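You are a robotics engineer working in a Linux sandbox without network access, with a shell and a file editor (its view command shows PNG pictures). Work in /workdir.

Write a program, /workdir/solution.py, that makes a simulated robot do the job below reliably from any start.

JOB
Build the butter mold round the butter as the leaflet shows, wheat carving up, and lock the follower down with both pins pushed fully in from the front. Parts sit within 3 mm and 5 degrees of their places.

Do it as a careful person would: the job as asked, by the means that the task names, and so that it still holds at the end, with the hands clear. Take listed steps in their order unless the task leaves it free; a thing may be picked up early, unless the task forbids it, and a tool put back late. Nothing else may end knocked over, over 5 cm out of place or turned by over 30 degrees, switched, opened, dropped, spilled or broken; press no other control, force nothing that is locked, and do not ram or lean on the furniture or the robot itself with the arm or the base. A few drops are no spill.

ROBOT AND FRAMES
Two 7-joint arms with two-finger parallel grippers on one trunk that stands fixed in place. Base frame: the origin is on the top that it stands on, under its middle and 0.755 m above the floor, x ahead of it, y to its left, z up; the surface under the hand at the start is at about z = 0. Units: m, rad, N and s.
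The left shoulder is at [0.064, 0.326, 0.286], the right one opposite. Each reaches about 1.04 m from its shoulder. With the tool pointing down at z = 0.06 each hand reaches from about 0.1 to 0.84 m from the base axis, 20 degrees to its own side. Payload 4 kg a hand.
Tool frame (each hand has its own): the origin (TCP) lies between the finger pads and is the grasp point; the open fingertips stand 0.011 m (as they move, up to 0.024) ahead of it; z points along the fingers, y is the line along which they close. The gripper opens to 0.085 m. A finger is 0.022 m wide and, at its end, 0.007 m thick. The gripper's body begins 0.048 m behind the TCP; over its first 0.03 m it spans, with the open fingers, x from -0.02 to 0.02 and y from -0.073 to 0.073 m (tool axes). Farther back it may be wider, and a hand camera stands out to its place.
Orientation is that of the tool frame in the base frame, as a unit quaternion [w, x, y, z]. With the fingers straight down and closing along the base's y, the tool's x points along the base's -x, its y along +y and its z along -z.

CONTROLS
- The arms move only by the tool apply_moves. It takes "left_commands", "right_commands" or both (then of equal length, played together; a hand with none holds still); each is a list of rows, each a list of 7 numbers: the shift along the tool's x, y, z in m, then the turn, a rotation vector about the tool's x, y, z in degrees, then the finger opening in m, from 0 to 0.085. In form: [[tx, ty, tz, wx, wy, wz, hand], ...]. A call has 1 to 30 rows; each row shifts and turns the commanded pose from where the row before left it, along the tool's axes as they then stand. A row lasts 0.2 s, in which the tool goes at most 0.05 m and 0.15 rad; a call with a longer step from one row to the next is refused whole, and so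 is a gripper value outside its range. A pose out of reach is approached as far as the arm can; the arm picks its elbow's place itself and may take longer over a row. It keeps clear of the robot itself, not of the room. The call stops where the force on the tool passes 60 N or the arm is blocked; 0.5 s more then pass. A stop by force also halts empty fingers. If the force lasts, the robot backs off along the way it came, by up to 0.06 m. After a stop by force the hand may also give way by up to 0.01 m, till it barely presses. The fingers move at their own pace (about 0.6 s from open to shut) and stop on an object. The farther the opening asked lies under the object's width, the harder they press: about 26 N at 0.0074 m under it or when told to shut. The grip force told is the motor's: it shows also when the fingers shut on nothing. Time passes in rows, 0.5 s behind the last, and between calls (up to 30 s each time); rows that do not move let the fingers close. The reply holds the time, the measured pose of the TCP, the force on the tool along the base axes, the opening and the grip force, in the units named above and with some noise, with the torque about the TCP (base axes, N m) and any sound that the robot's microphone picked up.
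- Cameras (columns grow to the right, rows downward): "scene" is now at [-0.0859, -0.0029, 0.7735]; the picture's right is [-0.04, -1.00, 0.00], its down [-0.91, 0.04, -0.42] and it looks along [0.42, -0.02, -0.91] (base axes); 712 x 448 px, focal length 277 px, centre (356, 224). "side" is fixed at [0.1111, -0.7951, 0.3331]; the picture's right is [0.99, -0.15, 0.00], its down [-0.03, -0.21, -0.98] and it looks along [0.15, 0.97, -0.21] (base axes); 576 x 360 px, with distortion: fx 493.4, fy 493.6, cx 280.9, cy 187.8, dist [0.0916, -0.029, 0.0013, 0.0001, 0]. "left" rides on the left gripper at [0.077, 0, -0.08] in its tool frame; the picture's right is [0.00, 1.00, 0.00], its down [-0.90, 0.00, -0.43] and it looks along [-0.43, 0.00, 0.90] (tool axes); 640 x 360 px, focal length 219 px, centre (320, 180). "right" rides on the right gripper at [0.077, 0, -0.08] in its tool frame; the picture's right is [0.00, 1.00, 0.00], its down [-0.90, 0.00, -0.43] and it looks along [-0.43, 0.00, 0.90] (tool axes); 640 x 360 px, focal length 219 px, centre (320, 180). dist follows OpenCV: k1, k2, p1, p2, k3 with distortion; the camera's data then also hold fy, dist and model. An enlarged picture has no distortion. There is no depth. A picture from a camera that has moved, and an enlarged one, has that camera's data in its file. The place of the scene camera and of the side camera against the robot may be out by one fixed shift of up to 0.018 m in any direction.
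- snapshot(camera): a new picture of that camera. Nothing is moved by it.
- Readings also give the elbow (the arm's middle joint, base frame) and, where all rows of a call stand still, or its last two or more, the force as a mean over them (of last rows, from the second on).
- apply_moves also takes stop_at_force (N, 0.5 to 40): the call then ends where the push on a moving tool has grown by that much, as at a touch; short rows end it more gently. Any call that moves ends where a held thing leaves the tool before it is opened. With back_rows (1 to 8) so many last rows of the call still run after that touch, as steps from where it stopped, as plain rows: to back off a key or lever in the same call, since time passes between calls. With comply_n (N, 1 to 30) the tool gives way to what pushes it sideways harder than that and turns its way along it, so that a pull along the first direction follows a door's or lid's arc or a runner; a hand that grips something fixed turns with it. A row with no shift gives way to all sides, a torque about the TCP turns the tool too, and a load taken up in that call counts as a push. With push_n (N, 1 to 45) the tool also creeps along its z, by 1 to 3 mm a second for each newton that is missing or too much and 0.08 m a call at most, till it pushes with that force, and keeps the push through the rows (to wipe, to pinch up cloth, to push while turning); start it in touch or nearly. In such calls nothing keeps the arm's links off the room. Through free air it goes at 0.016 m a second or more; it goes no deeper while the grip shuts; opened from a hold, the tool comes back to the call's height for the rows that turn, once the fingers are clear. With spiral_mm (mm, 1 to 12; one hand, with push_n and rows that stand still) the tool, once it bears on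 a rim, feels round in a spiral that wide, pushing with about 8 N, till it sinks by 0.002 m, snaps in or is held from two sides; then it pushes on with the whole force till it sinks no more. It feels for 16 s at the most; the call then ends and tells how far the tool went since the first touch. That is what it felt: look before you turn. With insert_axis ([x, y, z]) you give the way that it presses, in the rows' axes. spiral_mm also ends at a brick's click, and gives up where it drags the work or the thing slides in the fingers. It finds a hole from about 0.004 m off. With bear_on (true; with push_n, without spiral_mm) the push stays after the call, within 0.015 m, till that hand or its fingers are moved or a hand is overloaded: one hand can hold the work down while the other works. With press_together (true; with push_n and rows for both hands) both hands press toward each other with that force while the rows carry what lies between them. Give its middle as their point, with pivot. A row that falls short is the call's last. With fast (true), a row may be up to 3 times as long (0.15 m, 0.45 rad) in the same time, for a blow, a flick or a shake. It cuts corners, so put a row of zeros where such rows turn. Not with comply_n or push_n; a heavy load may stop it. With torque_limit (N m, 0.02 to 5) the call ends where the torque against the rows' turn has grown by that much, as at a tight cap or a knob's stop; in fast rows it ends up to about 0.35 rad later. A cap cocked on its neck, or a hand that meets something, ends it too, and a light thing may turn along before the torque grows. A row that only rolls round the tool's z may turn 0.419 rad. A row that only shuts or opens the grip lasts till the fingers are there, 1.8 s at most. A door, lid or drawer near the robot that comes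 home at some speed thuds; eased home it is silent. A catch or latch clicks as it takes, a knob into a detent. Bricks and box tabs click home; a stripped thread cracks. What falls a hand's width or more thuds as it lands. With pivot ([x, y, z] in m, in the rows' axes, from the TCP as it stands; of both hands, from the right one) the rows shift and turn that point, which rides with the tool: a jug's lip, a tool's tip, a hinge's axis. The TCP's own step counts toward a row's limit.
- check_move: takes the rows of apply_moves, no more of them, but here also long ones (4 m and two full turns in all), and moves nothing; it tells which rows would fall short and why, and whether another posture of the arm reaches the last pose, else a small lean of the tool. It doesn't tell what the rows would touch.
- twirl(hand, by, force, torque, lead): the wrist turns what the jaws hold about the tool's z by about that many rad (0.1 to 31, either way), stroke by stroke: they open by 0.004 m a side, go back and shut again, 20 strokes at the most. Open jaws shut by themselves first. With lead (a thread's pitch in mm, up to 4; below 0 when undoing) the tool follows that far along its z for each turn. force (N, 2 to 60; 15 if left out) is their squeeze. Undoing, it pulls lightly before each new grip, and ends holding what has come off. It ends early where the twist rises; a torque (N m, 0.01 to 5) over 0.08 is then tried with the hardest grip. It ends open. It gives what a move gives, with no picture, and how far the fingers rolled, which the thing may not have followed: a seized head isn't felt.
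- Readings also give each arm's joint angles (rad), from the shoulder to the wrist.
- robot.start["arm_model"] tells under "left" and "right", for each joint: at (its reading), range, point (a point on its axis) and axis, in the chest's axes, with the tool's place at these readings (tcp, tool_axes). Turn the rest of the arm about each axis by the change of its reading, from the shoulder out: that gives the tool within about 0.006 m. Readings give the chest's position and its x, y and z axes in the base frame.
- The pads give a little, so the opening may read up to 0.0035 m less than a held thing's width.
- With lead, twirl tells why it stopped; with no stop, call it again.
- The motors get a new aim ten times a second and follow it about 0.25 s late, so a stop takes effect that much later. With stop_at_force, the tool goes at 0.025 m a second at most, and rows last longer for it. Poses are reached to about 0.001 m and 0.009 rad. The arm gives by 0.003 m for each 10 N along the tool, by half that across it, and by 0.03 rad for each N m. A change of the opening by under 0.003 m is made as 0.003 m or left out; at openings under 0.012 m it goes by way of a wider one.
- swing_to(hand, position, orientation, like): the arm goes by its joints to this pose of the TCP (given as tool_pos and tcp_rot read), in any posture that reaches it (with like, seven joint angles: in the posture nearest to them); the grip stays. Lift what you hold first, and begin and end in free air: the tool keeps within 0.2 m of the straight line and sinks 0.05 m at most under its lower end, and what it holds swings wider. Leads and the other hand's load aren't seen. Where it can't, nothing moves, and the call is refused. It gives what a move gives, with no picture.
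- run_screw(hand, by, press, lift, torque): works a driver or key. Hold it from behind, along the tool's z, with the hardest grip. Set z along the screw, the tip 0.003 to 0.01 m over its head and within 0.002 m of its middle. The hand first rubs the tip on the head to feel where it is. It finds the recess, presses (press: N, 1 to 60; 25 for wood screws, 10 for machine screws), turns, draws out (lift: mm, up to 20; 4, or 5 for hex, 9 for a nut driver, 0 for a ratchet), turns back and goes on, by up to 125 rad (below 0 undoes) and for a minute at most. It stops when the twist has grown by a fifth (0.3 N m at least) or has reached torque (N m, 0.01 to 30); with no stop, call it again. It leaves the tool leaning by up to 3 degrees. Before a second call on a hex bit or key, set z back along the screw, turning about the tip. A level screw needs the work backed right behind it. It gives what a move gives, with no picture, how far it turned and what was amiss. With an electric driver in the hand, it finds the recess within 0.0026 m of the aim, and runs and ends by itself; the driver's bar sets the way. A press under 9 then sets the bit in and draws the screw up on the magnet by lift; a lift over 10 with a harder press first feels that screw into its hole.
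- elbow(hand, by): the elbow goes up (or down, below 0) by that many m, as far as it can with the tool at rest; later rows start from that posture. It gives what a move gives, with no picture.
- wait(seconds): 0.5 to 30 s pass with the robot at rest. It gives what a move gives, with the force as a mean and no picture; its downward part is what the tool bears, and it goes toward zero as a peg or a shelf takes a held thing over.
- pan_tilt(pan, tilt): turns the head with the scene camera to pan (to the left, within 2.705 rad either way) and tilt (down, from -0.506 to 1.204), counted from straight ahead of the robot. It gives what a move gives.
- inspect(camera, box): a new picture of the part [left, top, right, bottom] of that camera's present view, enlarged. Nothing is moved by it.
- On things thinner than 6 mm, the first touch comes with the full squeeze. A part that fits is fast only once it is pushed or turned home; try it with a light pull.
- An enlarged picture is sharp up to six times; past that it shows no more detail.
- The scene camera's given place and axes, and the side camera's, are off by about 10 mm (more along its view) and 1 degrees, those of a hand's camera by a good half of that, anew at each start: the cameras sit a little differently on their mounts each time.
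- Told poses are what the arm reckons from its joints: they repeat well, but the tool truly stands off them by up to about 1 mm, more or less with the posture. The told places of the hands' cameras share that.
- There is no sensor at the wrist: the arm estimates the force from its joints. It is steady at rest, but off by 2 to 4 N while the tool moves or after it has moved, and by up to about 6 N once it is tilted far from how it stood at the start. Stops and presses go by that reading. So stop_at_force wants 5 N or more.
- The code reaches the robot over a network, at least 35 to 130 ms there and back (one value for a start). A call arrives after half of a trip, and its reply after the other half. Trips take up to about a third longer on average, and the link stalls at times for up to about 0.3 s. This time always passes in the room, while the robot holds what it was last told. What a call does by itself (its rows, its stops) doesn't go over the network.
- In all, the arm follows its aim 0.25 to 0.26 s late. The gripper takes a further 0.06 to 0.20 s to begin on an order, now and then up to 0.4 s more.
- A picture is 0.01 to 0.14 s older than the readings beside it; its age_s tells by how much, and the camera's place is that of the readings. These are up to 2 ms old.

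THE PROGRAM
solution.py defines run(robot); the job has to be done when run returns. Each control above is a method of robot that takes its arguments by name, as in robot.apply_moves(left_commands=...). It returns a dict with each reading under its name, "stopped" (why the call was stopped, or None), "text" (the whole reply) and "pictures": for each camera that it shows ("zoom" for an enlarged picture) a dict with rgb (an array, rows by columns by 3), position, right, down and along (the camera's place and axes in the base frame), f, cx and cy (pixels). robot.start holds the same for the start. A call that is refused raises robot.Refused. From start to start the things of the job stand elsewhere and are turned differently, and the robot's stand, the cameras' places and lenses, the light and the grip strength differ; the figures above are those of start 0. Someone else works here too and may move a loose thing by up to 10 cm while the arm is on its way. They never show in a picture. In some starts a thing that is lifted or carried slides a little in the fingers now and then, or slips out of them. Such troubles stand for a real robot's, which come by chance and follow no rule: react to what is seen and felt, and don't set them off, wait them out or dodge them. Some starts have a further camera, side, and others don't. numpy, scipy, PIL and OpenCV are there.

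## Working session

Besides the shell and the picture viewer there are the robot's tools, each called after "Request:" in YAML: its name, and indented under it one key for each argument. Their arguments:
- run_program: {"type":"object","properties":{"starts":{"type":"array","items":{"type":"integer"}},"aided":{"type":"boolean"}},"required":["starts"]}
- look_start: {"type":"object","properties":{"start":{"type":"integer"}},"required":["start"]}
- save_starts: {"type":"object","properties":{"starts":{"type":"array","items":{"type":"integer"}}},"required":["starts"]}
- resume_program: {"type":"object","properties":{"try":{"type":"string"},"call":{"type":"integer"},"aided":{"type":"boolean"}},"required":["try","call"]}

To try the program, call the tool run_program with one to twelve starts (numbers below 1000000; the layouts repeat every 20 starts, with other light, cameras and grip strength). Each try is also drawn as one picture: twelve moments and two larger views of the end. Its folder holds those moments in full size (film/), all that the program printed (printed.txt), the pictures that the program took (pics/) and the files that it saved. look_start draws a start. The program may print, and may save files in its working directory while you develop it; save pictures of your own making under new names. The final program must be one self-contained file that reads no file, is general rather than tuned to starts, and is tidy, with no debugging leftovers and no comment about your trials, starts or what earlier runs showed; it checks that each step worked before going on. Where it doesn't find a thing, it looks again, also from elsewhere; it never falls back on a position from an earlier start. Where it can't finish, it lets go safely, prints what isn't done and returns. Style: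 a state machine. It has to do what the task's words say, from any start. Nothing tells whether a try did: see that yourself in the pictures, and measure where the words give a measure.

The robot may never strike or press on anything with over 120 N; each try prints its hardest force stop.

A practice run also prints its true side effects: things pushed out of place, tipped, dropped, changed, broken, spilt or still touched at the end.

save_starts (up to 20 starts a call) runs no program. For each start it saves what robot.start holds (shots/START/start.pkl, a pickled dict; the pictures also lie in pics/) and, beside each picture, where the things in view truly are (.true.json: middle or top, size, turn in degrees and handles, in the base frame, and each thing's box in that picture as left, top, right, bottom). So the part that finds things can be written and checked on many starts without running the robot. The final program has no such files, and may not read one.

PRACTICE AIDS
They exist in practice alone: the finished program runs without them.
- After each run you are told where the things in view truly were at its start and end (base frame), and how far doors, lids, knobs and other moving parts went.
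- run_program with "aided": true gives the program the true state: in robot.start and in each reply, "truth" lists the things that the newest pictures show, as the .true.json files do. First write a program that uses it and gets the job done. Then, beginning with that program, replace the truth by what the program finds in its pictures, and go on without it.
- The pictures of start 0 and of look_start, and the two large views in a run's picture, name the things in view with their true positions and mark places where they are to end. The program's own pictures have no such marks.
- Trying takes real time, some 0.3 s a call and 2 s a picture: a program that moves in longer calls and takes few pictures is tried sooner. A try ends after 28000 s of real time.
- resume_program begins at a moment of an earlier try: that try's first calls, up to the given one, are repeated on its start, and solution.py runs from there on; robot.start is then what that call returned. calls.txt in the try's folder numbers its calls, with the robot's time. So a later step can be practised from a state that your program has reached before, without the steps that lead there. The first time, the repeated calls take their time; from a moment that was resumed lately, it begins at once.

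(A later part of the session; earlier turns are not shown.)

```bash
cd /workdir && cat src/b_vision.py src/c_kit.py
```

```text
# ---------------------------------------------------------------- pictures

# Brightness and two colour differences; the latter weigh more, as shadows and gloss barely change them.
OPPONENT = np.array([[0.4, 0.4, 0.4], [2, -2, 0], [0, 2, -2]], np.float32).T


def tint_of(colours):
    """A colour without its brightness: log of red over green, and of green over blue."""
    return -np.diff(np.log(colours + 0.02), axis=-1)


class View:
    """A picture with its camera's pose; `mount` corrects the told pose, in the camera's axes."""

    def __init__(self, picture, mount=np.eye(4), covers=(), grey=(0.0, 0.0)):
        axes = np.stack([picture['right'], picture['down'], picture['along']], 1)
        self.pose = frame(picture['position'], Rotation.from_matrix(axes).as_matrix()) @ mount
        self.f, self.centre = picture['f'], np.array([picture['cx'], picture['cy']]) - 0.5
        self.image = cv2.GaussianBlur(picture['rgb'].astype(np.float32) / 255, (0, 0), 0.7)
        self.covers, self.grey = list(covers), grey

    @property
    def eye(self):
        return self.pose[:3, 3]

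    def pixels(self, local):
        return self.centre + self.f * local[..., :2] / np.maximum(local[..., 2:], 1e-4)

    def project(self, points):
        return self.pixels((points - self.eye) @ self.pose[:3, :3])

    def sample(self, pixels, image=None):
        flat = np.clip(pixels, -9999, 9999).astype(np.float32).reshape(len(pixels), -1, 2)
        values = cv2.remap(self.image if image is None else image, flat[..., 0], flat[..., 1],
                           cv2.INTER_LINEAR, borderMode=cv2.BORDER_REPLICATE)
        return values.reshape(*pixels.shape[:-1], -1)

    def in_frame(self, pixels):
        return ((pixels > 3) & (pixels < np.array(self.image.shape[1::-1]) - 4)).all(-1)

    def shows(self, points, solids=()):
        """Which points lie in the picture with nothing known in front of them."""
        shown = self.in_frame(self.project(points))
        for pose, boxes in [*self.covers, *solids]:
            if shown.any():
                shown[shown] = ~hidden(apply(inv(pose), points[shown]), apply(inv(pose), self.eye), boxes)
        return shown

    def outline(self, shape, pose, solids=()):
        """The shape's edge points that should show: their places, directions and normals in the picture."""
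        points, ways = shape.outline(apply(inv(pose), self.eye))
        shown = self.shows(apply(pose, points), solids)
        points, ways = points[shown], ways[shown]
        along = unit(self.project(apply(pose, points + 1e-4 * ways)) - self.project(apply(pose, points)))
        return points, ways, along[:, ::-1] * [1, -1]

    def pixels_per_m(self, pose):
        return self.f / np.linalg.norm(pose[:3, 3] - self.eye)

    def likeness(self, colours, tint):
        """How well colours match a tint (0 to 1), allowing for the camera's cast and for paler or deeper shades."""
        if tint is None:
            return np.ones(colours.shape[:-1])
        seen = tint_of(colours) - self.grey
        depth = np.clip(seen @ tint / np.dot(tint, tint), 0.6, 1.5)
        return np.exp(-0.5 * (((seen - depth[..., None] * tint) / 0.08) ** 2).sum(-1))

    def yellows(self, tint):
        """A copy that only shows, in that tint, where the picture is yellow: brass without its gloss."""
        red, green, blue = np.moveaxis(self.image * np.exp([-self.grey[0], 0, self.grey[1]]), -1, 0)
        yellow = (green - blue - 0.45 * np.maximum(red - green, 0)) / (0.05 + np.minimum(green, 0.25)) / 0.45
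        yellow = cv2.morphologyEx(np.clip(yellow, 0, 1), cv2.MORPH_CLOSE, np.ones((5, 5)))
        view = copy.copy(self)
        view.image = (0.3 + yellow[..., None] * (0.6 * np.exp([tint[0], 0, -tint[1]]) - 0.3)).astype(np.float32)
        view.grey = (0.0, 0.0)
        return view

    def nearest_edges(self, pixels, normals, reach):
        """Look for an edge along each normal: how far off it lies, and how clear it is (0 to 1)."""
        offsets = np.arange(-np.ceil(reach) - 2, np.ceil(reach) + 3)
        across = offsets[:, None, None] * normals[:, None, None]
        along = np.arange(-2, 3)[:, None] * (normals[:, ::-1] * [1, -1])[:, None, None]
        profile = self.sample(pixels[:, None, None] + across + along).mean(2)
        slope = np.linalg.norm((profile[:, 2:] - profile[:, :-2]) @ OPPONENT, axis=-1) / 2
        contrast = (slope / (0.1 + profile[:, 1:-1].mean(-1)))[:, 1:-1]
        before, peak, after = slope[:, :-2], slope[:, 1:-1], slope[:, 2:]
        places = offsets[2:-2] + 0.5 * (before - after) / np.minimum(before - 2 * peak + after, -1e-9)
        merit = ((peak > before) & (peak >= after) & (contrast > 0.012)) * np.sqrt(contrast)
        merit *= np.exp(-0.5 * np.minimum((places / (0.6 * reach)) ** 2, 50))
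        best = np.arange(len(pixels)), merit.argmax(1)
        return np.clip(places[best], -reach - 1, reach + 1), (merit[best] > 0) * np.minimum(contrast[best] / 0.05, 1)


def fit(shape, pose, views, doubt, reach, solids=(), mount_doubt=np.zeros(6)):
    """Move a shape onto the edges in the pictures, from up to `reach` (m) away.

    `doubt` and `mount_doubt` say how far the shape, and the views' common camera on its mount,
    may be off. Gives the shape's pose and corrects the views.
    """
    scale = np.r_[doubt, mount_doubt]
    free = np.flatnonzero(scale)
    cameras, state = [view.pose for view in views], np.zeros(12)

    def placed(values):
        return pose @ twist(values[:6] * scale[:6]), twist(values[6:] * scale[6:])

    for width in np.geomspace(reach, 0.8 * MM, 6):
        current, matches = placed(state)[0], []
        for view, camera in zip(views, cameras):
            points, _, normals = view.outline(shape, current, solids)
            if len(points) > 4:
                span = np.clip(width * view.pixels_per_m(current), 2.5, 40)
                pixels = view.project(apply(current, points))
                offsets, clear = view.nearest_edges(pixels, normals, span)
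                matches.append((view, inv(camera), points, normals, pixels + offsets[:, None] * normals, clear, span))
        if not matches:
            break
        clear = np.concatenate([match[5] for match in matches])
        spans = np.concatenate([np.full(len(match[2]), match[6]) for match in matches])

        def misses(values):
            thing, mount = placed(values)
            return np.concatenate([
                ((found - view.pixels(apply(inv(mount) @ camera @ thing, points))) * normals).sum(1)
                for view, camera, points, normals, found, _, _ in matches])

        miss = misses(state)
        slopes = np.stack([(miss - misses(state + 1e-3 * np.eye(12)[k])) / 1e-3 for k in free], 1)
        for softness in (0.6, 0.4, 0.25, 0.2, 0.2):
            weights = clear / (1 + (miss / (softness * spans)) ** 2) ** 2 / (0.5 * spans) ** 2
            step = np.linalg.solve(slopes.T @ (slopes * weights[:, None]) + np.eye(len(free)),
                                   slopes.T @ (weights * miss) - state[free])
            state[free] += step
            miss = miss - slopes @ step
        for view, camera in zip(views, cameras):
            view.pose = camera @ placed(state)[1]
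    return placed(state)[0]


def support(shape, pose, views, solids=()):
    """How well the pictures bear out the shape's edges (0 to 1), in each of its three directions."""
    totals, counts = np.zeros(3), np.zeros(3)
    for view in views:
        points, ways, normals = view.outline(shape, pose, solids)
        if len(points):
            span = max(1.2, 0.8 * MM * view.pixels_per_m(pose))
            offsets, clear = view.nearest_edges(view.project(apply(pose, points)), normals, span)
            totals += np.bincount(np.abs(ways).argmax(1), clear * np.exp(-0.5 * (offsets / span) ** 2), 3)
            counts += np.bincount(np.abs(ways).argmax(1), minlength=3)
    if counts.sum() < 20:
        return 0.0
    return np.exp(np.average(np.log((totals + 0.5) / (counts + 0.5)), weights=np.sqrt(counts)))


def spot(view, plan, height, tint, middle, extent, count):
    """The likeliest places, around a middle, of a level outline of that height and tint.

    The outline is a row of rectangles (x of the middle, length, width), in mm.
    """
    cell, plan = 1.5 * MM, np.array(plan) * MM
    radius = np.hypot(np.abs(plan[:, 0]) + plan[:, 1] / 2, plan[:, 2] / 2).max()
    xs, ys = (np.arange(-half - radius, half + radius, cell) for half in extent)
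    grid = np.stack(np.meshgrid(middle[0] + xs, middle[1] + ys, [height], indexing='ij'), -1)[:, :, 0]
    pixels = view.project(grid)
    blur = max(0.3, 0.4 * cell * view.pixels_per_m(shift(*middle[:2], height)))
    level = view.sample(pixels, cv2.GaussianBlur(view.image, (0, 0), blur))
    shown = view.in_frame(pixels).astype(np.float32)
    tinted = (view.likeness(level, tint) * shown).astype(np.float32)
    slopes = np.stack(np.gradient(level @ OPPONENT, axis=(0, 1))) * (shown / (0.1 + level.mean(-1)))[..., None]
    tensor = np.einsum('ixyc,jxyc->ijxy', slopes, slopes)
    reach = int(radius / cell) + 2
    cells = np.stack(np.mgrid[-reach:reach + 1, -reach:reach + 1], -1)[:, :, None] * cell

    def mean_over(image, masks):
        means = [cv2.filter2D(image, -1, (mask / mask.sum()).astype(np.float32), borderType=cv2.BORDER_CONSTANT)
                 for mask in np.moveaxis(masks, -1, 0)]
        return np.mean(means, axis=0)

    yaws, scores = np.arange(0, 360 if plan[:, 0].any() else 180, 3), []
    for yaw in yaws:
        axes = turn('z', yaw)[:2, :2].astype(np.float32)
        beyond = np.abs(cells @ axes - plan[:, :2] * [1, 0]) - plan[:, 1:] / 2
        steep = np.sqrt(np.abs(np.einsum('ia,ja,ijxy->axy', axes, axes, tensor)))
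        score = mean_over(tinted, (beyond < 0).all(-1))
        for a in (0, 1):
            lines = cv2.dilate(np.clip((steep[a] - steep[1 - a]) / 0.08, 0, 1), np.ones((3, 3)))
            score *= 0.15 + mean_over(lines, (np.abs(beyond[..., a]) < 0.75 * cell) & (beyond[..., 1 - a] < 0))
        scores.append(score)
    best, turns, places = np.max(scores, 0), yaws[np.argmax(scores, 0)], []
    least = 0.3 * best.max()
    while len(places) < count and best.max() > least:
        i, j = np.unravel_index(best.argmax(), best.shape)
        places.append(shift(*grid[i, j, :2]) @ turn('z', turns[i, j]))
        best[max(0, i - 6):i + 7, max(0, j - 6):j + 7] = 0
    return places


def tinted_space(views, tint, grid, board, solids):
    """How far (0 to 1) each point of a grid has the tint in all the views that show it, two at least.

    Beyond the board's corners a tint counts for less, where the table has it too.
    """
    values = []
    for view in views:
        tinted = view.likeness(view.image, tint).astype(np.float32)
        table = cv2.fillConvexPoly(np.ones_like(tinted), view.project(board).astype(np.int32), 0) > 0
        tinted[table] = np.minimum(tinted[table], max(0.4, 1 - 2 * np.median(np.r_[0, tinted[table]])))
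        values.append(view.sample(view.project(grid), cv2.GaussianBlur(tinted, (0, 0), 0.8))[..., 0])
    values, space = np.array(values), np.zeros(grid.shape[:-1])
    likely = (values > 0.25).sum(0) >= 2
    shown = np.array([view.shows(grid[likely], solids) for view in views])
    space[likely] = (shown.sum(0) >= 2) * np.prod((values[:, likely] + 0.02) ** shown, 0) ** (1 / shown.sum(0).clip(1))
    return space


def hunt(shape, tint, views, middle, board, solids, count=40):
    """Poses around a middle, turned any way, in which a shape just fills the space of its tint; the best first."""
    cell, corner, random = 3 * MM, np.array([middle[0] - 0.19, middle[1] - 0.19, 0]), np.random.default_rng(0)
    grid = corner + cell * np.moveaxis(np.indices((128, 128, 52)), 0, -1)
    space = tinted_space(views, tint, grid, board, solids)
    weights = ndimage.gaussian_filter(np.maximum(space - 0.45, 0), 2).ravel() ** 2 + 1e-12
    inside, outside = random.choice(cloud(shape.boxes), 100), random.choice(shape.halo, 80)
    points, signs = np.vstack([inside, outside]), np.r_[np.full(100, 1 / 100), np.full(80, -0.6 / 80)]
    centre = inside.mean(0)

    def scores(places, turns):
        spots = places[:, None] + (points - centre) @ turns.as_matrix().swapaxes(1, 2)
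        return ndimage.map_coordinates(space, np.moveaxis(spots - corner, -1, 0) / cell, order=1) @ signs

    places = random.choice(grid.reshape(-1, 3), 12 * count, p=weights / weights.sum())
    turns = Rotation.from_quat(random.normal(size=(len(places), 4)))
    for number, stride in zip(np.geomspace(len(places), count, 40).astype(int), np.geomspace(1, 0.05, 40)):
        strides = stride * np.linspace(0, 1, 30).repeat(len(places))[:, None]
        tried = np.tile(np.arange(len(places)), 30)
        places = places[tried] + 0.02 * strides * random.normal(size=(len(tried), 3))
        turns = turns[tried] * Rotation.from_rotvec(0.6 * strides * random.normal(size=(len(tried), 3)))
        score = scores(places, turns).reshape(30, -1)
        best = (score.argmax(0) * score.shape[1] + np.arange(score.shape[1]))[np.argsort(-score.max(0))[:number]]
        places, turns = places[best], turns[best]
    return [frame(place, turned) @ shift(*-centre) for place, turned in zip(places, turns.as_matrix())]


def belief(shape, tint, pose, views, solids=()):
    """How sure it is (0 to 1) that a thing of that shape and tint is at that pose."""
    points, likeness = apply(pose, shape.core), []
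    for view in views:
        shown = view.shows(points, solids)
        if shown.any():
            likeness += list(view.likeness(view.sample(view.project(points[shown])), tint))
    return support(shape, pose, views, solids) * min(1.0, np.sum(likeness) / max(len(likeness), 10) / 0.7)


def lone_belief(shape, tint, pose, views, solids=()):
    """The belief in a thing that lies by itself: less, as far as its tint goes on past its outline."""
    rim, spill = apply(pose, cloud(shape.bulk + [-3 * MM, 3 * MM], 0.008)), []
    for view in views if tint else ():
        beside = view.shows(rim + 0.15 * unit(rim - view.eye), [*solids, (pose, shape.bulk + [-1.5 * MM, 1.5 * MM])])
        if beside.any():
            spill += list(view.likeness(view.sample(view.project(rim[beside])), tint))
    return belief(shape, tint, pose, views, solids) * (1 - 0.3 * np.sum(spill) / max(len(spill), 10))


# ---------------------------------------------------------------- the kit and the leaflet's steps

BOARD_TOP, SLAB_TOP = 12 * MM, 38 * MM
BOARD_CORNERS = np.array([(-90, -320, -26), (160, -320, -26), (160, 320, -26), (-90, 320, -26)]) * MM   # from the slab


@dataclass(eq=False)
class Rest:
    """A way to lie on level ground: the poses over the ground, and the outline at its height."""
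    poses: list
    plan: list
    top: float


@dataclass(eq=False)
class Grip:
    """A way to hold a part. In its axes the fingers close along y and the hand comes down z."""
    width: float
    tips: tuple                 # the heights of the fingertips, the best first, mm
    offsets: tuple = (0,)       # where along x it may be taken, mm
    axes: np.ndarray = field(default_factory=shift)
    slack: float = 0.010        # how much wider the fingers come down

    @property
    def opening(self):
        return self.width + self.slack

    def hold(self, offset, tips, lean=0, yaw=0):
        """The tool's pose in the part's axes."""
        lowest = tips * MM + 0.011 * abs(np.sin(np.radians(lean)))
        return (self.axes @ shift(offset * MM, 0, lowest) @ turn('y', lean) @ turn('z', yaw)
                @ shift(z=fingertip(self.width)) @ DOWN)


@dataclass(eq=False)
class Kind:
    """A kind of part. Its origin is the middle of its underside (of a pin: of its axis), x along its length."""
    name: str
    shape: Shape
    tint: tuple
    rests: list                 # how it lies on level ground
    grip: Grip = None           # how it is held to be put in
    hover: float = 0.0          # how far over its place it is lined up
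    press: float = 0.0          # how far past its place it is lowered, to feel the seat
    rescues: tuple = ()         # how else it may be picked up, to be handed to the other hand
    stand: np.ndarray = None    # the boxes of the rack or cradle that it comes in
    twins: tuple = (np.eye(4), HALF_TURN)       # turns that leave its look unchanged


def upright(length, width, top):
    return Rest([np.eye(4)], [(0, length, width)], top * MM)


ACROSS, ON_FACE, ON_END, OVER = turn('z', 90), turn('x', -90), turn('y', 90), turn('x', 180)


def wall_rests(length):
    """Upright, or fallen on a face."""
    flat = [turn('z', yaw) @ shift(0, 0.034, 0.006) @ turn('x', 90) for yaw in (0, 180)]
    return [upright(length, 12, 68), Rest(flat, [(0, length, 68)], 12 * MM)]


def wall_rescues(length, offsets, ear_z, ear_width):
    """From a face, across the wall's height or by an ear beyond a slot; by its faces, from an end or from below."""
    half, ear_x = length / 2, (length - ear_width) / 2
    ears = [Grip(ear_width * MM, (-4, 0), (0, 5, -5), shift(x * MM, 0, ear_z * MM) @ ON_FACE @ ACROSS, 0.005)
            for x in (ear_x, -ear_x)]
    return (Grip(0.068, (-4, 0), offsets, shift(z=0.034) @ ON_FACE, 0.014), *ears,
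            Grip(0.012, (half - 25, half - 12), (-18, 0, 18), shift(z=0.034) @ ON_END),
            Grip(0.012, (-20, -12), (0, 18, -18), OVER))


def plate_rescues(thickness):
    """By the faces of a plate that stands on a long edge or on an end."""
    middle = shift(z=thickness / 2)
    return (Grip(thickness, (10, 17), (38, -38), middle @ ON_FACE),
            Grip(thickness, (32, 40), (0, 20, -20), middle @ ON_END @ ACROSS))


def rack(length):
    return box_grid(mirrored((-length / 2, length / 2, 7, 15, 0, 13), 1))


SLAB = Kind('slab', SLAB_SHAPE, None, [Rest([shift(z=26 * MM)], [(0, 132, 210), (0, 55, 101)], 26 * MM)])
BLOCK = Kind('wheat block', BLOCK_SHAPE, (0.32, 0.38), [upright(100, 54, 12)],
             Grip(0.054, (2, 6), (0, 12, -12, 24, -24, 33, -33)), hover=0.016, press=0.003,
             rescues=(Grip(0.054, (-10, -6), (30, -30, 39, -39), OVER), *plate_rescues(0.012)))
SHORT = Kind('end wall', SHORT_SHAPE, (0.50, 0.28), wall_rests(108), Grip(0.012, (36, 56), (0, 16, -16)),
             hover=0.018, press=0.003, rescues=wall_rescues(108, (45, -45), 53, 13.4), stand=rack(44))
LONG = Kind('side wall', LONG_SHAPE, (0.20, 0.25), wall_rests(180), Grip(0.012, (46, 57), (0, 20, -20)),
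            hover=0.076, press=0.003, rescues=wall_rescues(180, (38, -38, 77, -77), 16, 26.1), stand=rack(72))
BUTTER = Kind('butter', BUTTER_SHAPE, (0.13, 0.46), [upright(93, 48, 20)],
              Grip(0.050, (3, 8), (0, 10, -10)), hover=0.056, press=-0.001)
FOLLOWER = Kind('follower', FOLLOWER_SHAPE, (0.50, 0.28), [upright(101, 55, 10)], Grip(0.024, (24,)),
                hover=0.034, press=-0.001, rescues=(Grip(0.055, (-8,), (0, 30, -30), OVER), *plate_rescues(0.010)))
PIN_PLAN = [(-44, 20, 16), (10, 88, 6)]
PIN_CRADLED = Rest([shift(z=0.018)], PIN_PLAN, 0.018)
PIN_LYING = Rest([shift(z=0.006) @ turn('y', 3.5)], PIN_PLAN, 0.006)
PIN = Kind('pin', PIN_SHAPE, (0.20, 0.50), [PIN_CRADLED, PIN_LYING],
           Grip(0.016, (-9, -5), (-50,)), hover=0.045, rescues=(Grip(0.0056, (-3.5, -2), (10, 22, 36), ON_FACE),),
           stand=box_grid([(-52, -42, -4, 4, -18, -8), (-21, -15, -8, 8, -18, 3), (26, 32, -8, 8, -18, 3)]),
           twins=tuple(turn('x', roll) for roll in range(0, 360, 30)))


@dataclass(eq=False)
class Step:
    """A part and its place, in the axes of the slab's top (x away from the robot)."""
    name: str
    kind: Kind
    place: np.ndarray


STEPS = [
    Step('the wheat block', BLOCK, ACROSS),
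    Step('the right end wall', SHORT, shift(0, -0.057, -0.008)),
    Step('the left end wall', SHORT, shift(0, 0.057, -0.008)),
    Step('the butter', BUTTER, shift(z=0.012) @ ACROSS),
    Step('the back wall', LONG, shift(0.034, 0, -0.008) @ ACROSS),
    Step('the front wall', LONG, shift(-0.034, 0, -0.008) @ ACROSS),
    Step('the follower', FOLLOWER, shift(z=0.034) @ ACROSS),
    Step('the left pin', PIN, shift(-0.006, 0.031, 0.049)),
    Step('the right pin', PIN, shift(-0.006, -0.031, 0.049)),
]
FENCE = box_grid([(295, 600, -800, 800, 0, 70), (345, 600, -800, 800, 0, 400)])     # before the leaflet, from the slab
SPARE_PLACE = shift(0.2, 0, -SLAB_TOP) @ ACROSS     # on the table behind the board
PIN_TRAVEL = 0.094      # from the tip just before the front wall to the head against it


def mold_of(steps):
    """The slab with the parts of these steps in their places."""
    walls = [(step.place, step.kind.shape) for step in steps if step.kind in (SHORT, LONG)]
    others = [(step.place, step.kind.shape) for step in steps if step.kind not in (SHORT, LONG)]
    return Kind('mold', joined([(np.eye(4), SLAB_SHAPE), *walls], others), None, SLAB.rests)
```

Request:
run_program:
  starts: [720,721,722,723,725,727,729,730,733,734,736,739]
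  aided: false

```text
start 720: the program ran to its end; ended at 752 s after 426 calls; force stops 0; side effects: none; picture: runs/054_start720/film.png
truly, at the start (base frame, m): carved wheat block middle [0.168, 0.223, 0.017], turned 142.0 degrees; short end wall middle [0.355, 0.315, 0.046], turned 0.0 degrees; long side wall middle [0.33, -0.185, 0.046], turned -90.0 degrees; locking pin middle [0.236, -0.14, 0.03], turned -90.0 degrees; short end wall middle [0.355, 0.25, 0.046], turned 0.0 degrees; long side wall middle [0.395, -0.185, 0.046], turned -90.0 degrees; locking pin middle [0.236, -0.215, 0.03], turned -90.0 degrees; worked butter middle [0.388, 0.095, 0.023], turned -90.0 degrees; follower middle [0.3, 0.185, 0.039], turned 0.0 degrees; dinner candle middle [0.685, 0.421, 0.238], turned 118.0 degrees; dinner candle middle [0.695, 0.583, 0.238], turned 83.0 degrees; candlestick middle [0.686, 0.42, 0.07], turned -66.0 degrees; leaflet middle [0.665, 0.1, 0.133], turned -90.0 degrees; candlestick middle [0.695, 0.582, 0.07], turned -102.0 degrees; butter making board middle [0.3, 0.03, 0.017], turned -90.0 degrees; soapstone slab middle [0.265, 0.03, 0.028], turned -90.0 degrees
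truly, at the end (base frame, m): carved wheat block middle [0.265, 0.03, 0.044], turned -90.0 degrees; short end wall middle [0.266, 0.087, 0.064], turned 0.0 degrees; long side wall middle [0.299, 0.029, 0.064], turned -90.0 degrees; locking pin middle [0.259, 0.061, 0.086], turned -90.0 degrees; short end wall middle [0.266, -0.027, 0.064], turned 0.0 degrees; long side wall middle [0.231, 0.029, 0.064], turned -90.0 degrees; locking pin middle [0.259, -0.001, 0.086], turned -90.0 degrees; worked butter middle [0.265, 0.03, 0.061], turned -90.0 degrees; follower middle [0.265, 0.03, 0.099], turned 90.0 degrees; dinner candle middle [0.685, 0.421, 0.238], turned 118.0 degrees; dinner candle middle [0.695, 0.583, 0.238], turned 83.0 degrees; salt shaker middle [0.584, -0.627, 0.06], turned -108.0 degrees
truly, parts that move: serving turntable turns from 0 (shut) to 360 (open) degrees: -0 at the start, -0 to -0 on the way, -0 at the end
The mold is built and both pins are in.

start 721: the program ran to its end; ended at 761 s after 418 calls; force stops 0; side effects: none; picture: runs/054_start721/film.png
truly, at the start (base frame, m): carved wheat block middle [0.188, 0.265, 0.018], turned -97.0 degrees; short end wall middle [0.305, 0.265, 0.046], turned 0.0 degrees; long side wall middle [0.28, -0.235, 0.046], turned -90.0 degrees; locking pin middle [0.186, -0.19, 0.03], turned -90.0 degrees; short end wall middle [0.305, 0.2, 0.046], turned 0.0 degrees; long side wall middle [0.345, -0.235, 0.046], turned -90.0 degrees; locking pin middle [0.186, -0.265, 0.03], turned -90.0 degrees; worked butter middle [0.338, 0.045, 0.023], turned -90.0 degrees; follower middle [0.25, 0.135, 0.039], turned 0.0 degrees; dinner candle middle [0.602, 0.371, 0.238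], turned 63.0 degrees; leaflet middle [0.615, 0.05, 0.133], turned -90.0 degrees; candlestick middle [0.602, 0.37, 0.07], turned -122.0 degrees; dinner candle middle [0.645, 0.539, 0.238], turned 95.0 degrees; butter making board middle [0.25, -0.02, 0.017], turned -90.0 degrees; soapstone slab middle [0.215, -0.02, 0.028], turned -90.0 degrees
truly, at the end (base frame, m): carved wheat block middle [0.216, -0.02, 0.044], turned -90.0 degrees; short end wall middle [0.216, 0.037, 0.064], turned 0.0 degrees; long side wall middle [0.249, -0.021, 0.064], turned -90.0 degrees; locking pin middle [0.209, 0.011, 0.086], turned -90.0 degrees; short end wall middle [0.216, -0.077, 0.064], turned 0.0 degrees; long side wall middle [0.181, -0.02, 0.064], turned -90.0 degrees; locking pin middle [0.209, -0.051, 0.086], turned -90.0 degrees; worked butter middle [0.215, -0.02, 0.061], turned -90.0 degrees; follower middle [0.216, -0.02, 0.099], turned 90.0 degrees; dinner candle middle [0.602, 0.371, 0.238], turned 63.0 degrees; dinner candle middle [0.645, 0.539, 0.238], turned 95.0 degrees; candlestick middle [0.602, 0.37, 0.07], turned -122.0 degrees; serving turntable middle [0.591, -0.567, 0.022], turned to -0.0 degrees (shut 0.0, open 360.0)
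truly, parts that move: serving turntable turns from 0 (shut) to 360 (open) degrees: -0 at the start, -0 to -0 on the way, -0 at the end
The mold is built and both pins are in.

start 722: the program ran to its end; ended at 845 s after 454 calls; force stops 0; side effects: none; picture: runs/054_start722/film.png
truly, at the start (base frame, m): carved wheat block middle [0.199, 0.252, 0.018], turned -86.0 degrees; short end wall middle [0.305, 0.265, 0.046], turned 0.0 degrees; long side wall middle [0.28, -0.235, 0.046], turned -90.0 degrees; locking pin middle [0.186, -0.19, 0.03], turned -90.0 degrees; short end wall middle [0.305, 0.2, 0.046], turned 0.0 degrees; long side wall middle [0.345, -0.235, 0.046], turned -90.0 degrees; locking pin middle [0.186, -0.265, 0.03], turned -90.0 degrees; worked butter middle [0.355, -0.021, 0.023], turned -96.0 degrees; follower middle [0.25, 0.135, 0.039], turned 0.0 degrees; dinner candle middle [0.629, 0.39, 0.238], turned 93.0 degrees; leaflet middle [0.615, 0.05, 0.133], turned -90.0 degrees; butter making board middle [0.25, -0.02, 0.017], turned -90.0 degrees; soapstone slab middle [0.215, -0.02, 0.028], turned -90.0 degrees; candlestick middle [0.629, 0.388, 0.07], turned -91.0 degrees; dinner candle middle [0.624, 0.541, 0.238], turned 85.0 degrees
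truly, at the end (base frame, m): carved wheat block middle [0.215, -0.02, 0.044], turned -90.0 degrees; short end wall middle [0.216, 0.037, 0.064], turned 0.0 degrees; long side wall middle [0.249, -0.02, 0.064], turned -90.0 degrees; locking pin middle [0.209, 0.011, 0.086], turned -90.0 degrees; short end wall middle [0.216, -0.077, 0.064], turned 0.0 degrees; long side wall middle [0.181, -0.021, 0.064], turned -90.0 degrees; locking pin middle [0.209, -0.052, 0.086], turned -90.0 degrees; worked butter middle [0.215, -0.02, 0.061], turned -90.0 degrees; follower middle [0.216, -0.02, 0.099], turned 90.0 degrees; dinner candle middle [0.624, 0.541, 0.238], turned 85.0 degrees; dinner candle middle [0.629, 0.39, 0.238], turned 93.0 degrees; salt shaker middle [0.596, -0.65, 0.06], turned -86.0 degrees; serving turntable middle [0.613, -0.541, 0.022], turned to -0.0 degrees (shut 0.0, open 360.0); candlestick middle [0.624, 0.539, 0.07], turned -99.0 degrees
truly, parts that move: serving turntable turns from 0 (shut) to 360 (open) degrees: -0 at the start, -0 to -0 on the way, -0 at the end
the wheat block slipped out of the fingers; looking for it
The mold is built and both pins are in.

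start 723: the program ran to its end; ended at 715 s after 407 calls; force stops 0; side effects: none; picture: runs/054_start723/film.png
truly, at the start (base frame, m): carved wheat block middle [0.222, 0.257, 0.018], turned 60.0 degrees; short end wall middle [0.355, 0.265, 0.046], turned 0.0 degrees; long side wall middle [0.33, -0.235, 0.046], turned -90.0 degrees; locking pin middle [0.236, -0.19, 0.03], turned -90.0 degrees; short end wall middle [0.355, 0.2, 0.046], turned 0.0 degrees; long side wall middle [0.395, -0.235, 0.046], turned -90.0 degrees; locking pin middle [0.236, -0.265, 0.03], turned -90.0 degrees; worked butter middle [0.39, 0.029, 0.023], turned -105.0 degrees; follower middle [0.3, 0.135, 0.039], turned 0.0 degrees; dinner candle middle [0.683, 0.396, 0.238], turned 68.0 degrees; dinner candle middle [0.644, 0.537, 0.238], turned 95.0 degrees; candlestick middle [0.683, 0.394, 0.07], turned -116.0 degrees; leaflet middle [0.665, 0.05, 0.133], turned -90.0 degrees; candlestick middle [0.644, 0.536, 0.07], turned -89.0 degrees; butter making board middle [0.3, -0.02, 0.017], turned -90.0 degrees; soapstone slab middle [0.265, -0.02, 0.028], turned -90.0 degrees
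truly, at the end (base frame, m): carved wheat block middle [0.265, -0.02, 0.044], turned 90.0 degrees; short end wall middle [0.266, 0.037, 0.064], turned 0.0 degrees; long side wall middle [0.299, -0.02, 0.064], turned -90.0 degrees; locking pin middle [0.259, 0.011, 0.086], turned -90.0 degrees; short end wall middle [0.266, -0.077, 0.064], turned 0.0 degrees; long side wall middle [0.231, -0.02, 0.064], turned -90.0 degrees; locking pin middle [0.259, -0.051, 0.086], turned -90.0 degrees; worked butter middle [0.265, -0.019, 0.061], turned -90.0 degrees; follower middle [0.265, -0.019, 0.099], turned 90.0 degrees; dinner candle middle [0.644, 0.537, 0.238], turned 95.0 degrees; dinner candle middle [0.683, 0.396, 0.238], turned 68.0 degrees; salt shaker middle [0.577, -0.637, 0.06], turned -116.0 degrees
truly, parts that move: serving turntable turns from 0 (shut) to 360 (open) degrees: -0 at the start, -0 to -0 on the way, -0 at the end
The mold is built and both pins are in.

start 725: the program ran to its end; ended at 768 s after 405 calls; force stops 0; side effects: none; picture: runs/054_start725/film.png
truly, at the start (base frame, m): carved wheat block middle [0.181, 0.259, 0.018], turned 55.0 degrees; short end wall middle [0.305, 0.265, 0.046], turned 0.0 degrees; long side wall middle [0.28, -0.235, 0.046], turned -90.0 degrees; locking pin middle [0.186, -0.19, 0.03], turned -90.0 degrees; short end wall middle [0.305, 0.2, 0.046], turned 0.0 degrees; long side wall middle [0.345, -0.235, 0.046], turned -90.0 degrees; locking pin middle [0.186, -0.265, 0.03], turned -90.0 degrees; worked butter middle [0.338, 0.045, 0.023], turned -90.0 degrees; follower middle [0.25, 0.135, 0.039], turned 0.0 degrees; dinner candle middle [0.6, 0.354, 0.238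], turned 88.0 degrees; candlestick middle [0.6, 0.353, 0.07], turned -96.0 degrees; dinner candle middle [0.617, 0.529, 0.238], turned 122.0 degrees; leaflet middle [0.615, 0.05, 0.133], turned -90.0 degrees; butter making board middle [0.25, -0.02, 0.017], turned -90.0 degrees; soapstone slab middle [0.215, -0.02, 0.028], turned -90.0 degrees; candlestick middle [0.617, 0.528, 0.07], turned -62.0 degrees
truly, at the end (base frame, m): carved wheat block middle [0.215, -0.02, 0.044], turned 90.0 degrees; short end wall middle [0.216, 0.037, 0.064], turned 0.0 degrees; long side wall middle [0.249, -0.02, 0.064], turned -90.0 degrees; locking pin middle [0.209, 0.01, 0.086], turned -90.0 degrees; short end wall middle [0.216, -0.077, 0.064], turned 0.0 degrees; long side wall middle [0.181, -0.021, 0.064], turned -90.0 degrees; locking pin middle [0.209, -0.052, 0.086], turned -90.0 degrees; worked butter middle [0.215, -0.021, 0.061], turned -90.0 degrees; follower middle [0.215, -0.02, 0.099], turned 90.0 degrees; dinner candle middle [0.6, 0.354, 0.238], turned 88.0 degrees; dinner candle middle [0.617, 0.529, 0.238], turned 122.0 degrees; candlestick middle [0.6, 0.353, 0.07], turned -96.0 degrees; salt shaker middle [0.55, -0.702, 0.06], turned -100.0 degrees; candlestick middle [0.617, 0.528, 0.07], turned -62.0 degrees; serving turntable middle [0.593, -0.601, 0.022], turned to -0.0 degrees (shut 0.0, open 360.0)
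truly, parts that move: serving turntable turns from 0 (shut) to 360 (open) degrees: -0 at the start, -0 to -0 on the way, -0 at the end
The mold is built and both pins are in.

start 727: the program ran to its end; ended at 681 s after 374 calls; force stops 0; side effects: none; picture: runs/054_start727/film.png
truly, at the start (base frame, m): carved wheat block middle [0.225, 0.18, 0.018], turned -90.0 degrees; short end wall middle [0.355, 0.215, 0.046], turned 0.0 degrees; long side wall middle [0.33, -0.285, 0.046], turned -90.0 degrees; locking pin middle [0.236, -0.24, 0.03], turned -90.0 degrees; short end wall middle [0.355, 0.15, 0.046], turned 0.0 degrees; long side wall middle [0.395, -0.285, 0.046], turned -90.0 degrees; locking pin middle [0.236, -0.315, 0.03], turned -90.0 degrees; worked butter middle [0.388, -0.005, 0.023], turned -90.0 degrees; follower middle [0.3, 0.085, 0.039], turned 0.0 degrees; dinner candle middle [0.648, 0.319, 0.238], turned 73.0 degrees; leaflet middle [0.665, 0.0, 0.133], turned -90.0 degrees; butter making board middle [0.3, -0.07, 0.017], turned -90.0 degrees; candlestick middle [0.648, 0.318, 0.07], turned -111.0 degrees; soapstone slab middle [0.265, -0.07, 0.028], turned -90.0 degrees; dinner candle middle [0.661, 0.495, 0.238], turned 91.0 degrees; serving turntable middle [0.621, -0.582, 0.022], turned to -0.0 degrees (shut 0.0, open 360.0)
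truly, at the end (base frame, m): carved wheat block middle [0.265, -0.07, 0.044], turned -90.0 degrees; short end wall middle [0.266, -0.013, 0.064], turned 0.0 degrees; long side wall middle [0.299, -0.071, 0.064], turned -90.0 degrees; locking pin middle [0.259, -0.04, 0.086], turned -90.0 degrees; short end wall middle [0.266, -0.127, 0.064], turned 0.0 degrees; long side wall middle [0.231, -0.071, 0.064], turned -90.0 degrees; locking pin middle [0.259, -0.102, 0.086], turned -90.0 degrees; worked butter middle [0.266, -0.069, 0.061], turned -90.0 degrees; follower middle [0.266, -0.07, 0.099], turned 90.0 degrees; dinner candle middle [0.661, 0.495, 0.238], turned 91.0 degrees; dinner candle middle [0.648, 0.319, 0.238], turned 73.0 degrees
truly, parts that move: serving turntable turns from 0 (shut) to 360 (open) degrees: -0 at the start, -0 to -0 on the way, -0 at the end
The mold is built and both pins are in.

start 729: the program ran to its end; ended at 682 s after 404 calls; force stops 0; side effects: none; picture: runs/054_start729/film.png
truly, at the start (base frame, m): carved wheat block middle [0.198, 0.259, 0.018], turned 76.0 degrees; short end wall middle [0.355, 0.265, 0.046], turned 0.0 degrees; long side wall middle [0.33, -0.235, 0.046], turned -90.0 degrees; locking pin middle [0.236, -0.19, 0.03], turned -90.0 degrees; short end wall middle [0.355, 0.2, 0.046], turned 0.0 degrees; long side wall middle [0.395, -0.235, 0.046], turned -90.0 degrees; locking pin middle [0.236, -0.265, 0.03], turned -90.0 degrees; worked butter middle [0.388, 0.045, 0.023], turned -90.0 degrees; follower middle [0.3, 0.135, 0.039], turned 0.0 degrees; dinner candle middle [0.683, 0.387, 0.238], turned 100.0 degrees; leaflet middle [0.665, 0.05, 0.133],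 turned -90.0 degrees; butter making board middle [0.3, -0.02, 0.017], turned -90.0 degrees; soapstone slab middle [0.265, -0.02, 0.028], turned -90.0 degrees; dinner candle middle [0.671, 0.539, 0.238], turned 97.0 degrees
truly, at the end (base frame, m): carved wheat block middle [0.265, -0.021, 0.044], turned 90.0 degrees; short end wall middle [0.265, 0.037, 0.064], turned 0.0 degrees; long side wall middle [0.299, -0.019, 0.064], turned -90.0 degrees; locking pin middle [0.259, 0.011, 0.086], turned -90.0 degrees; short end wall middle [0.266, -0.077, 0.064], turned 0.0 degrees; long side wall middle [0.231, -0.02, 0.064], turned -90.0 degrees; locking pin middle [0.259, -0.051, 0.086], turned -90.0 degrees; worked butter middle [0.264, -0.02, 0.061], turned -90.0 degrees; follower middle [0.265, -0.02, 0.099], turned 90.0 degrees; dinner candle middle [0.671, 0.539, 0.238], turned 97.0 degrees; dinner candle middle [0.683, 0.387, 0.238], turned 100.0 degrees; salt shaker middle [0.572, -0.681, 0.06], turned -116.0 degrees
truly, parts that move: serving turntable turns from 0 (shut) to 360 (open) degrees: -0 at the start, -0 to -0 on the way, -0 at the end
The mold is built and both pins are in.

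start 730: the program ran to its end; ended at 716 s after 395 calls; force stops 0; side effects: none; picture: runs/054_start730/film.png
truly, at the start (base frame, m): carved wheat block middle [0.173, 0.215, 0.018], turned -104.0 degrees; short end wall middle [0.305, 0.215, 0.046], turned 0.0 degrees; long side wall middle [0.28, -0.285, 0.046], turned -90.0 degrees; locking pin middle [0.186, -0.24, 0.03], turned -90.0 degrees; short end wall middle [0.305, 0.15, 0.046], turned 0.0 degrees; long side wall middle [0.345, -0.285, 0.046], turned -90.0 degrees; locking pin middle [0.186, -0.315, 0.03], turned -90.0 degrees; worked butter middle [0.338, -0.005, 0.023], turned -90.0 degrees; follower middle [0.25, 0.085, 0.039], turned 0.0 degrees; leaflet middle [0.615, 0.0, 0.133], turned -90.0 degrees; dinner candle middle [0.589, 0.354, 0.238], turned 76.0 degrees; butter making board middle [0.25, -0.07, 0.017], turned -90.0 degrees; serving turntable middle [0.528, -0.52, 0.022], turned to -0.0 degrees (shut 0.0, open 360.0); candlestick middle [0.589, 0.353, 0.07], turned -108.0 degrees; soapstone slab middle [0.215, -0.07, 0.028], turned -90.0 degrees; dinner candle middle [0.609, 0.486, 0.238], turned 101.0 degrees
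truly, at the end (base frame, m): carved wheat block middle [0.215, -0.07, 0.044], turned -90.0 degrees; short end wall middle [0.216, -0.013, 0.064], turned 0.0 degrees; long side wall middle [0.249, -0.07, 0.064], turned -90.0 degrees; locking pin middle [0.209, -0.039, 0.086], turned -90.0 degrees; short end wall middle [0.216, -0.127, 0.064], turned 0.0 degrees; long side wall middle [0.181, -0.071, 0.064], turned -90.0 degrees; locking pin middle [0.209, -0.102, 0.086], turned -90.0 degrees; worked butter middle [0.215, -0.071, 0.061], turned -90.0 degrees; follower middle [0.216, -0.07, 0.099], turned 90.0 degrees; dinner candle middle [0.609, 0.486, 0.238], turned 101.0 degrees; dinner candle middle [0.589, 0.354, 0.238], turned 76.0 degrees; salt shaker middle [0.516, -0.629, 0.06], turned -83.0 degrees; serving turntable middle [0.528, -0.52, 0.022], turned to -0.0 degrees (shut 0.0, open 360.0); pepper shaker middle [0.567, -0.623, 0.06], turned -83.0 degrees; candlestick middle [0.609, 0.485, 0.07], turned -83.0 degrees; candlestick middle [0.589, 0.353, 0.07], turned -108.0 degrees
truly, parts that move: serving turntable turns from 0 (shut) to 360 (open) degrees: -0 at the start, -0 to -0 on the way, -0 at the end
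The mold is built and both pins are in.

start 733: the program ran to its end; ended at 737 s after 433 calls; force stops 0; side effects: none; picture: runs/054_start733/film.png
truly, at the start (base frame, m): carved wheat block middle [0.205, 0.154, 0.018], turned 159.0 degrees; short end wall middle [0.355, 0.165, 0.046], turned 0.0 degrees; long side wall middle [0.33, -0.335, 0.046], turned -90.0 degrees; locking pin middle [0.236, -0.29, 0.03], turned -90.0 degrees; short end wall middle [0.355, 0.1, 0.046], turned 0.0 degrees; long side wall middle [0.395, -0.335, 0.046], turned -90.0 degrees; locking pin middle [0.236, -0.365, 0.03], turned -90.0 degrees; worked butter middle [0.387, -0.119, 0.023], turned 75.0 degrees; follower middle [0.3, 0.035, 0.039], turned 0.0 degrees; dinner candle middle [0.655, 0.255, 0.238], turned 105.0 degrees; leaflet middle [0.665, -0.05, 0.133], turned -90.0 degrees; butter making board middle [0.3, -0.12, 0.017], turned -90.0 degrees; soapstone slab middle [0.265, -0.12, 0.028], turned -90.0 degrees; candlestick middle [0.656, 0.254, 0.07], turned -79.0 degrees; dinner candle middle [0.651, 0.431, 0.238], turned 104.0 degrees
truly, at the end (base frame, m): carved wheat block middle [0.265, -0.12, 0.044], turned 90.0 degrees; short end wall middle [0.266, -0.063, 0.064], turned 0.0 degrees; long side wall middle [0.299, -0.119, 0.064], turned -90.0 degrees; locking pin middle [0.259, -0.089, 0.086], turned -90.0 degrees; short end wall middle [0.266, -0.177, 0.064], turned 0.0 degrees; long side wall middle [0.231, -0.119, 0.064], turned -90.0 degrees; locking pin middle [0.259, -0.151, 0.086], turned -90.0 degrees; worked butter middle [0.265, -0.119, 0.061], turned 90.0 degrees; follower middle [0.265, -0.12, 0.099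], turned 90.0 degrees; dinner candle middle [0.651, 0.431, 0.238], turned 104.0 degrees; dinner candle middle [0.655, 0.255, 0.238], turned 105.0 degrees
truly, parts that move: serving turntable turns from 0 (shut) to 360 (open) degrees: -0 at the start, -0 to -0 on the way, -0 at the end
The mold is built and both pins are in.

start 734: the program ran to its end; ended at 672 s after 388 calls; force stops 0; side effects: none; picture: runs/054_start734/film.png
truly, at the start (base frame, m): carved wheat block middle [0.212, 0.256, 0.018], turned -140.0 degrees; short end wall middle [0.355, 0.265, 0.046], turned 0.0 degrees; long side wall middle [0.33, -0.235, 0.046], turned -90.0 degrees; locking pin middle [0.236, -0.19, 0.03], turned -90.0 degrees; short end wall middle [0.355, 0.2, 0.046], turned 0.0 degrees; long side wall middle [0.395, -0.235, 0.046], turned -90.0 degrees; locking pin middle [0.236, -0.265, 0.03], turned -90.0 degrees; worked butter middle [0.388, 0.045, 0.023], turned -90.0 degrees; follower middle [0.3, 0.135, 0.039], turned 0.0 degrees; dinner candle middle [0.645, 0.343, 0.238], turned 105.0 degrees; leaflet middle [0.665, 0.05, 0.133], turned -90.0 degrees; soapstone slab middle [0.265, -0.02, 0.028], turned -90.0 degrees; butter making board middle [0.3, -0.02, 0.017], turned -90.0 degrees; candlestick middle [0.646, 0.342, 0.07], turned -79.0 degrees; dinner candle middle [0.699, 0.518, 0.238], turned 102.0 degrees
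truly, at the end (base frame, m): carved wheat block middle [0.265, -0.02, 0.044], turned -90.0 degrees; short end wall middle [0.266, 0.037, 0.064], turned 0.0 degrees; long side wall middle [0.299, -0.02, 0.064], turned -90.0 degrees; locking pin middle [0.259, 0.01, 0.086], turned -90.0 degrees; short end wall middle [0.266, -0.077, 0.064], turned 0.0 degrees; long side wall middle [0.231, -0.02, 0.064], turned -90.0 degrees; locking pin middle [0.259, -0.052, 0.086], turned -90.0 degrees; worked butter middle [0.266, -0.021, 0.061], turned -90.0 degrees; follower middle [0.266, -0.021, 0.099], turned -90.0 degrees; dinner candle middle [0.645, 0.343, 0.238], turned 105.0 degrees; dinner candle middle [0.699, 0.518, 0.238], turned 102.0 degrees; salt shaker middle [0.567, -0.682, 0.06], turned -116.0 degrees
truly, parts that move: serving turntable turns from 0 (shut) to 360 (open) degrees: -0 at the start, -0 to -0 on the way, -0 at the end
The mold is built and both pins are in.

start 736: the program ran to its end; ended at 685 s after 390 calls; force stops 0; side effects: none; picture: runs/054_start736/film.png
truly, at the start (base frame, m): carved wheat block middle [0.206, 0.233, 0.018], turned -113.0 degrees; short end wall middle [0.355, 0.215, 0.046], turned 0.0 degrees; long side wall middle [0.33, -0.285, 0.046], turned -90.0 degrees; locking pin middle [0.236, -0.24, 0.03], turned -90.0 degrees; short end wall middle [0.355, 0.15, 0.046], turned 0.0 degrees; long side wall middle [0.395, -0.285, 0.046], turned -90.0 degrees; locking pin middle [0.236, -0.315, 0.03], turned -90.0 degrees; worked butter middle [0.402, 0.041, 0.023], turned -85.0 degrees; follower middle [0.3, 0.085, 0.039], turned 0.0 degrees; dinner candle middle [0.652, 0.357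, 0.238], turned 84.0 degrees; leaflet middle [0.665, 0.0, 0.133], turned -90.0 degrees; butter making board middle [0.3, -0.07, 0.017], turned -90.0 degrees; soapstone slab middle [0.265, -0.07, 0.028], turned -90.0 degrees; candlestick middle [0.652, 0.356, 0.07], turned -101.0 degrees; dinner candle middle [0.697, 0.474, 0.238], turned 100.0 degrees
truly, at the end (base frame, m): carved wheat block middle [0.265, -0.07, 0.044], turned -90.0 degrees; short end wall middle [0.266, -0.013, 0.064], turned 0.0 degrees; long side wall middle [0.299, -0.071, 0.064], turned -90.0 degrees; locking pin middle [0.259, -0.039, 0.086], turned -90.0 degrees; short end wall middle [0.265, -0.127, 0.064], turned 0.0 degrees; long side wall middle [0.231, -0.071, 0.064], turned -90.0 degrees; locking pin middle [0.259, -0.101, 0.086], turned -90.0 degrees; worked butter middle [0.265, -0.07, 0.061], turned -89.0 degrees; follower middle [0.265, -0.07, 0.099], turned 90.0 degrees; dinner candle middle [0.652, 0.357, 0.238], turned 84.0 degrees; dinner candle middle [0.697, 0.474, 0.238], turned 100.0 degrees
truly, parts that move: serving turntable turns from 0 (shut) to 360 (open) degrees: -0 at the start, -0 to -0 on the way, -0 at the end
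The mold is built and both pins are in.

start 739: the program ran to its end; ended at 995 s after 516 calls; force stops 0; side effects: none; picture: runs/054_start739/film.png
truly, at the start (base frame, m): carved wheat block middle [0.18, 0.289, 0.018], turned 28.0 degrees; short end wall middle [0.305, 0.265, 0.046], turned 0.0 degrees; long side wall middle [0.28, -0.235, 0.046], turned -90.0 degrees; locking pin middle [0.186, -0.19, 0.03], turned -90.0 degrees; short end wall middle [0.305, 0.2, 0.046], turned 0.0 degrees; long side wall middle [0.345, -0.235, 0.046], turned -90.0 degrees; locking pin middle [0.186, -0.265, 0.03], turned -90.0 degrees; worked butter middle [0.338, 0.045, 0.023], turned -90.0 degrees; follower middle [0.25, 0.135, 0.039], turned 0.0 degrees; dinner candle middle [0.635, 0.397, 0.238], turned 77.0 degrees; leaflet middle [0.615, 0.05, 0.133], turned -90.0 degrees; candlestick middle [0.635, 0.396, 0.07], turned -108.0 degrees; dinner candle middle [0.641, 0.53, 0.238], turned 102.0 degrees; candlestick middle [0.641, 0.529, 0.07], turned -82.0 degrees; butter making board middle [0.25, -0.02, 0.017], turned -90.0 degrees; soapstone slab middle [0.215, -0.02, 0.028], turned -90.0 degrees
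truly, at the end (base frame, m): carved wheat block middle [0.216, -0.02, 0.044], turned 90.0 degrees; short end wall middle [0.181, -0.07, 0.092], turned -180.0 degrees; long side wall middle [0.234, -0.064, 0.056], turned 6.0 degrees; locking pin middle [0.206, -0.045, 0.104], turned -9.0 degrees; short end wall middle [0.1, -0.127, 0.058], turned 6.0 degrees; long side wall middle [0.24, -0.064, 0.116], turned 6.0 degrees; locking pin middle [-0.01, -0.058, 0.011], turned 113.0 degrees; worked butter middle [0.092, -0.013, 0.011], turned -85.0 degrees; follower middle [0.051, -0.086, 0.027], turned 122.0 degrees; dinner candle middle [0.635, 0.397, 0.238], turned 77.0 degrees; dinner candle middle [0.641, 0.53, 0.238], turned 102.0 degrees; salt shaker middle [0.521, -0.569, 0.06], turned -96.0 degrees; pepper shaker middle [0.572, -0.574, 0.06], turned -96.0 degrees; serving turntable middle [0.557, -0.465, 0.022], turned to -0.0 degrees (shut 0.0, open 360.0)
truly, parts that move: serving turntable turns from 0 (shut) to 360 (open) degrees: -0 at the start, -0 to -0 on the way, -0 at the end
Stopped: the right end wall has not stayed in its place, and other parts lock it. Not done: the right end wall, the right pin
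```

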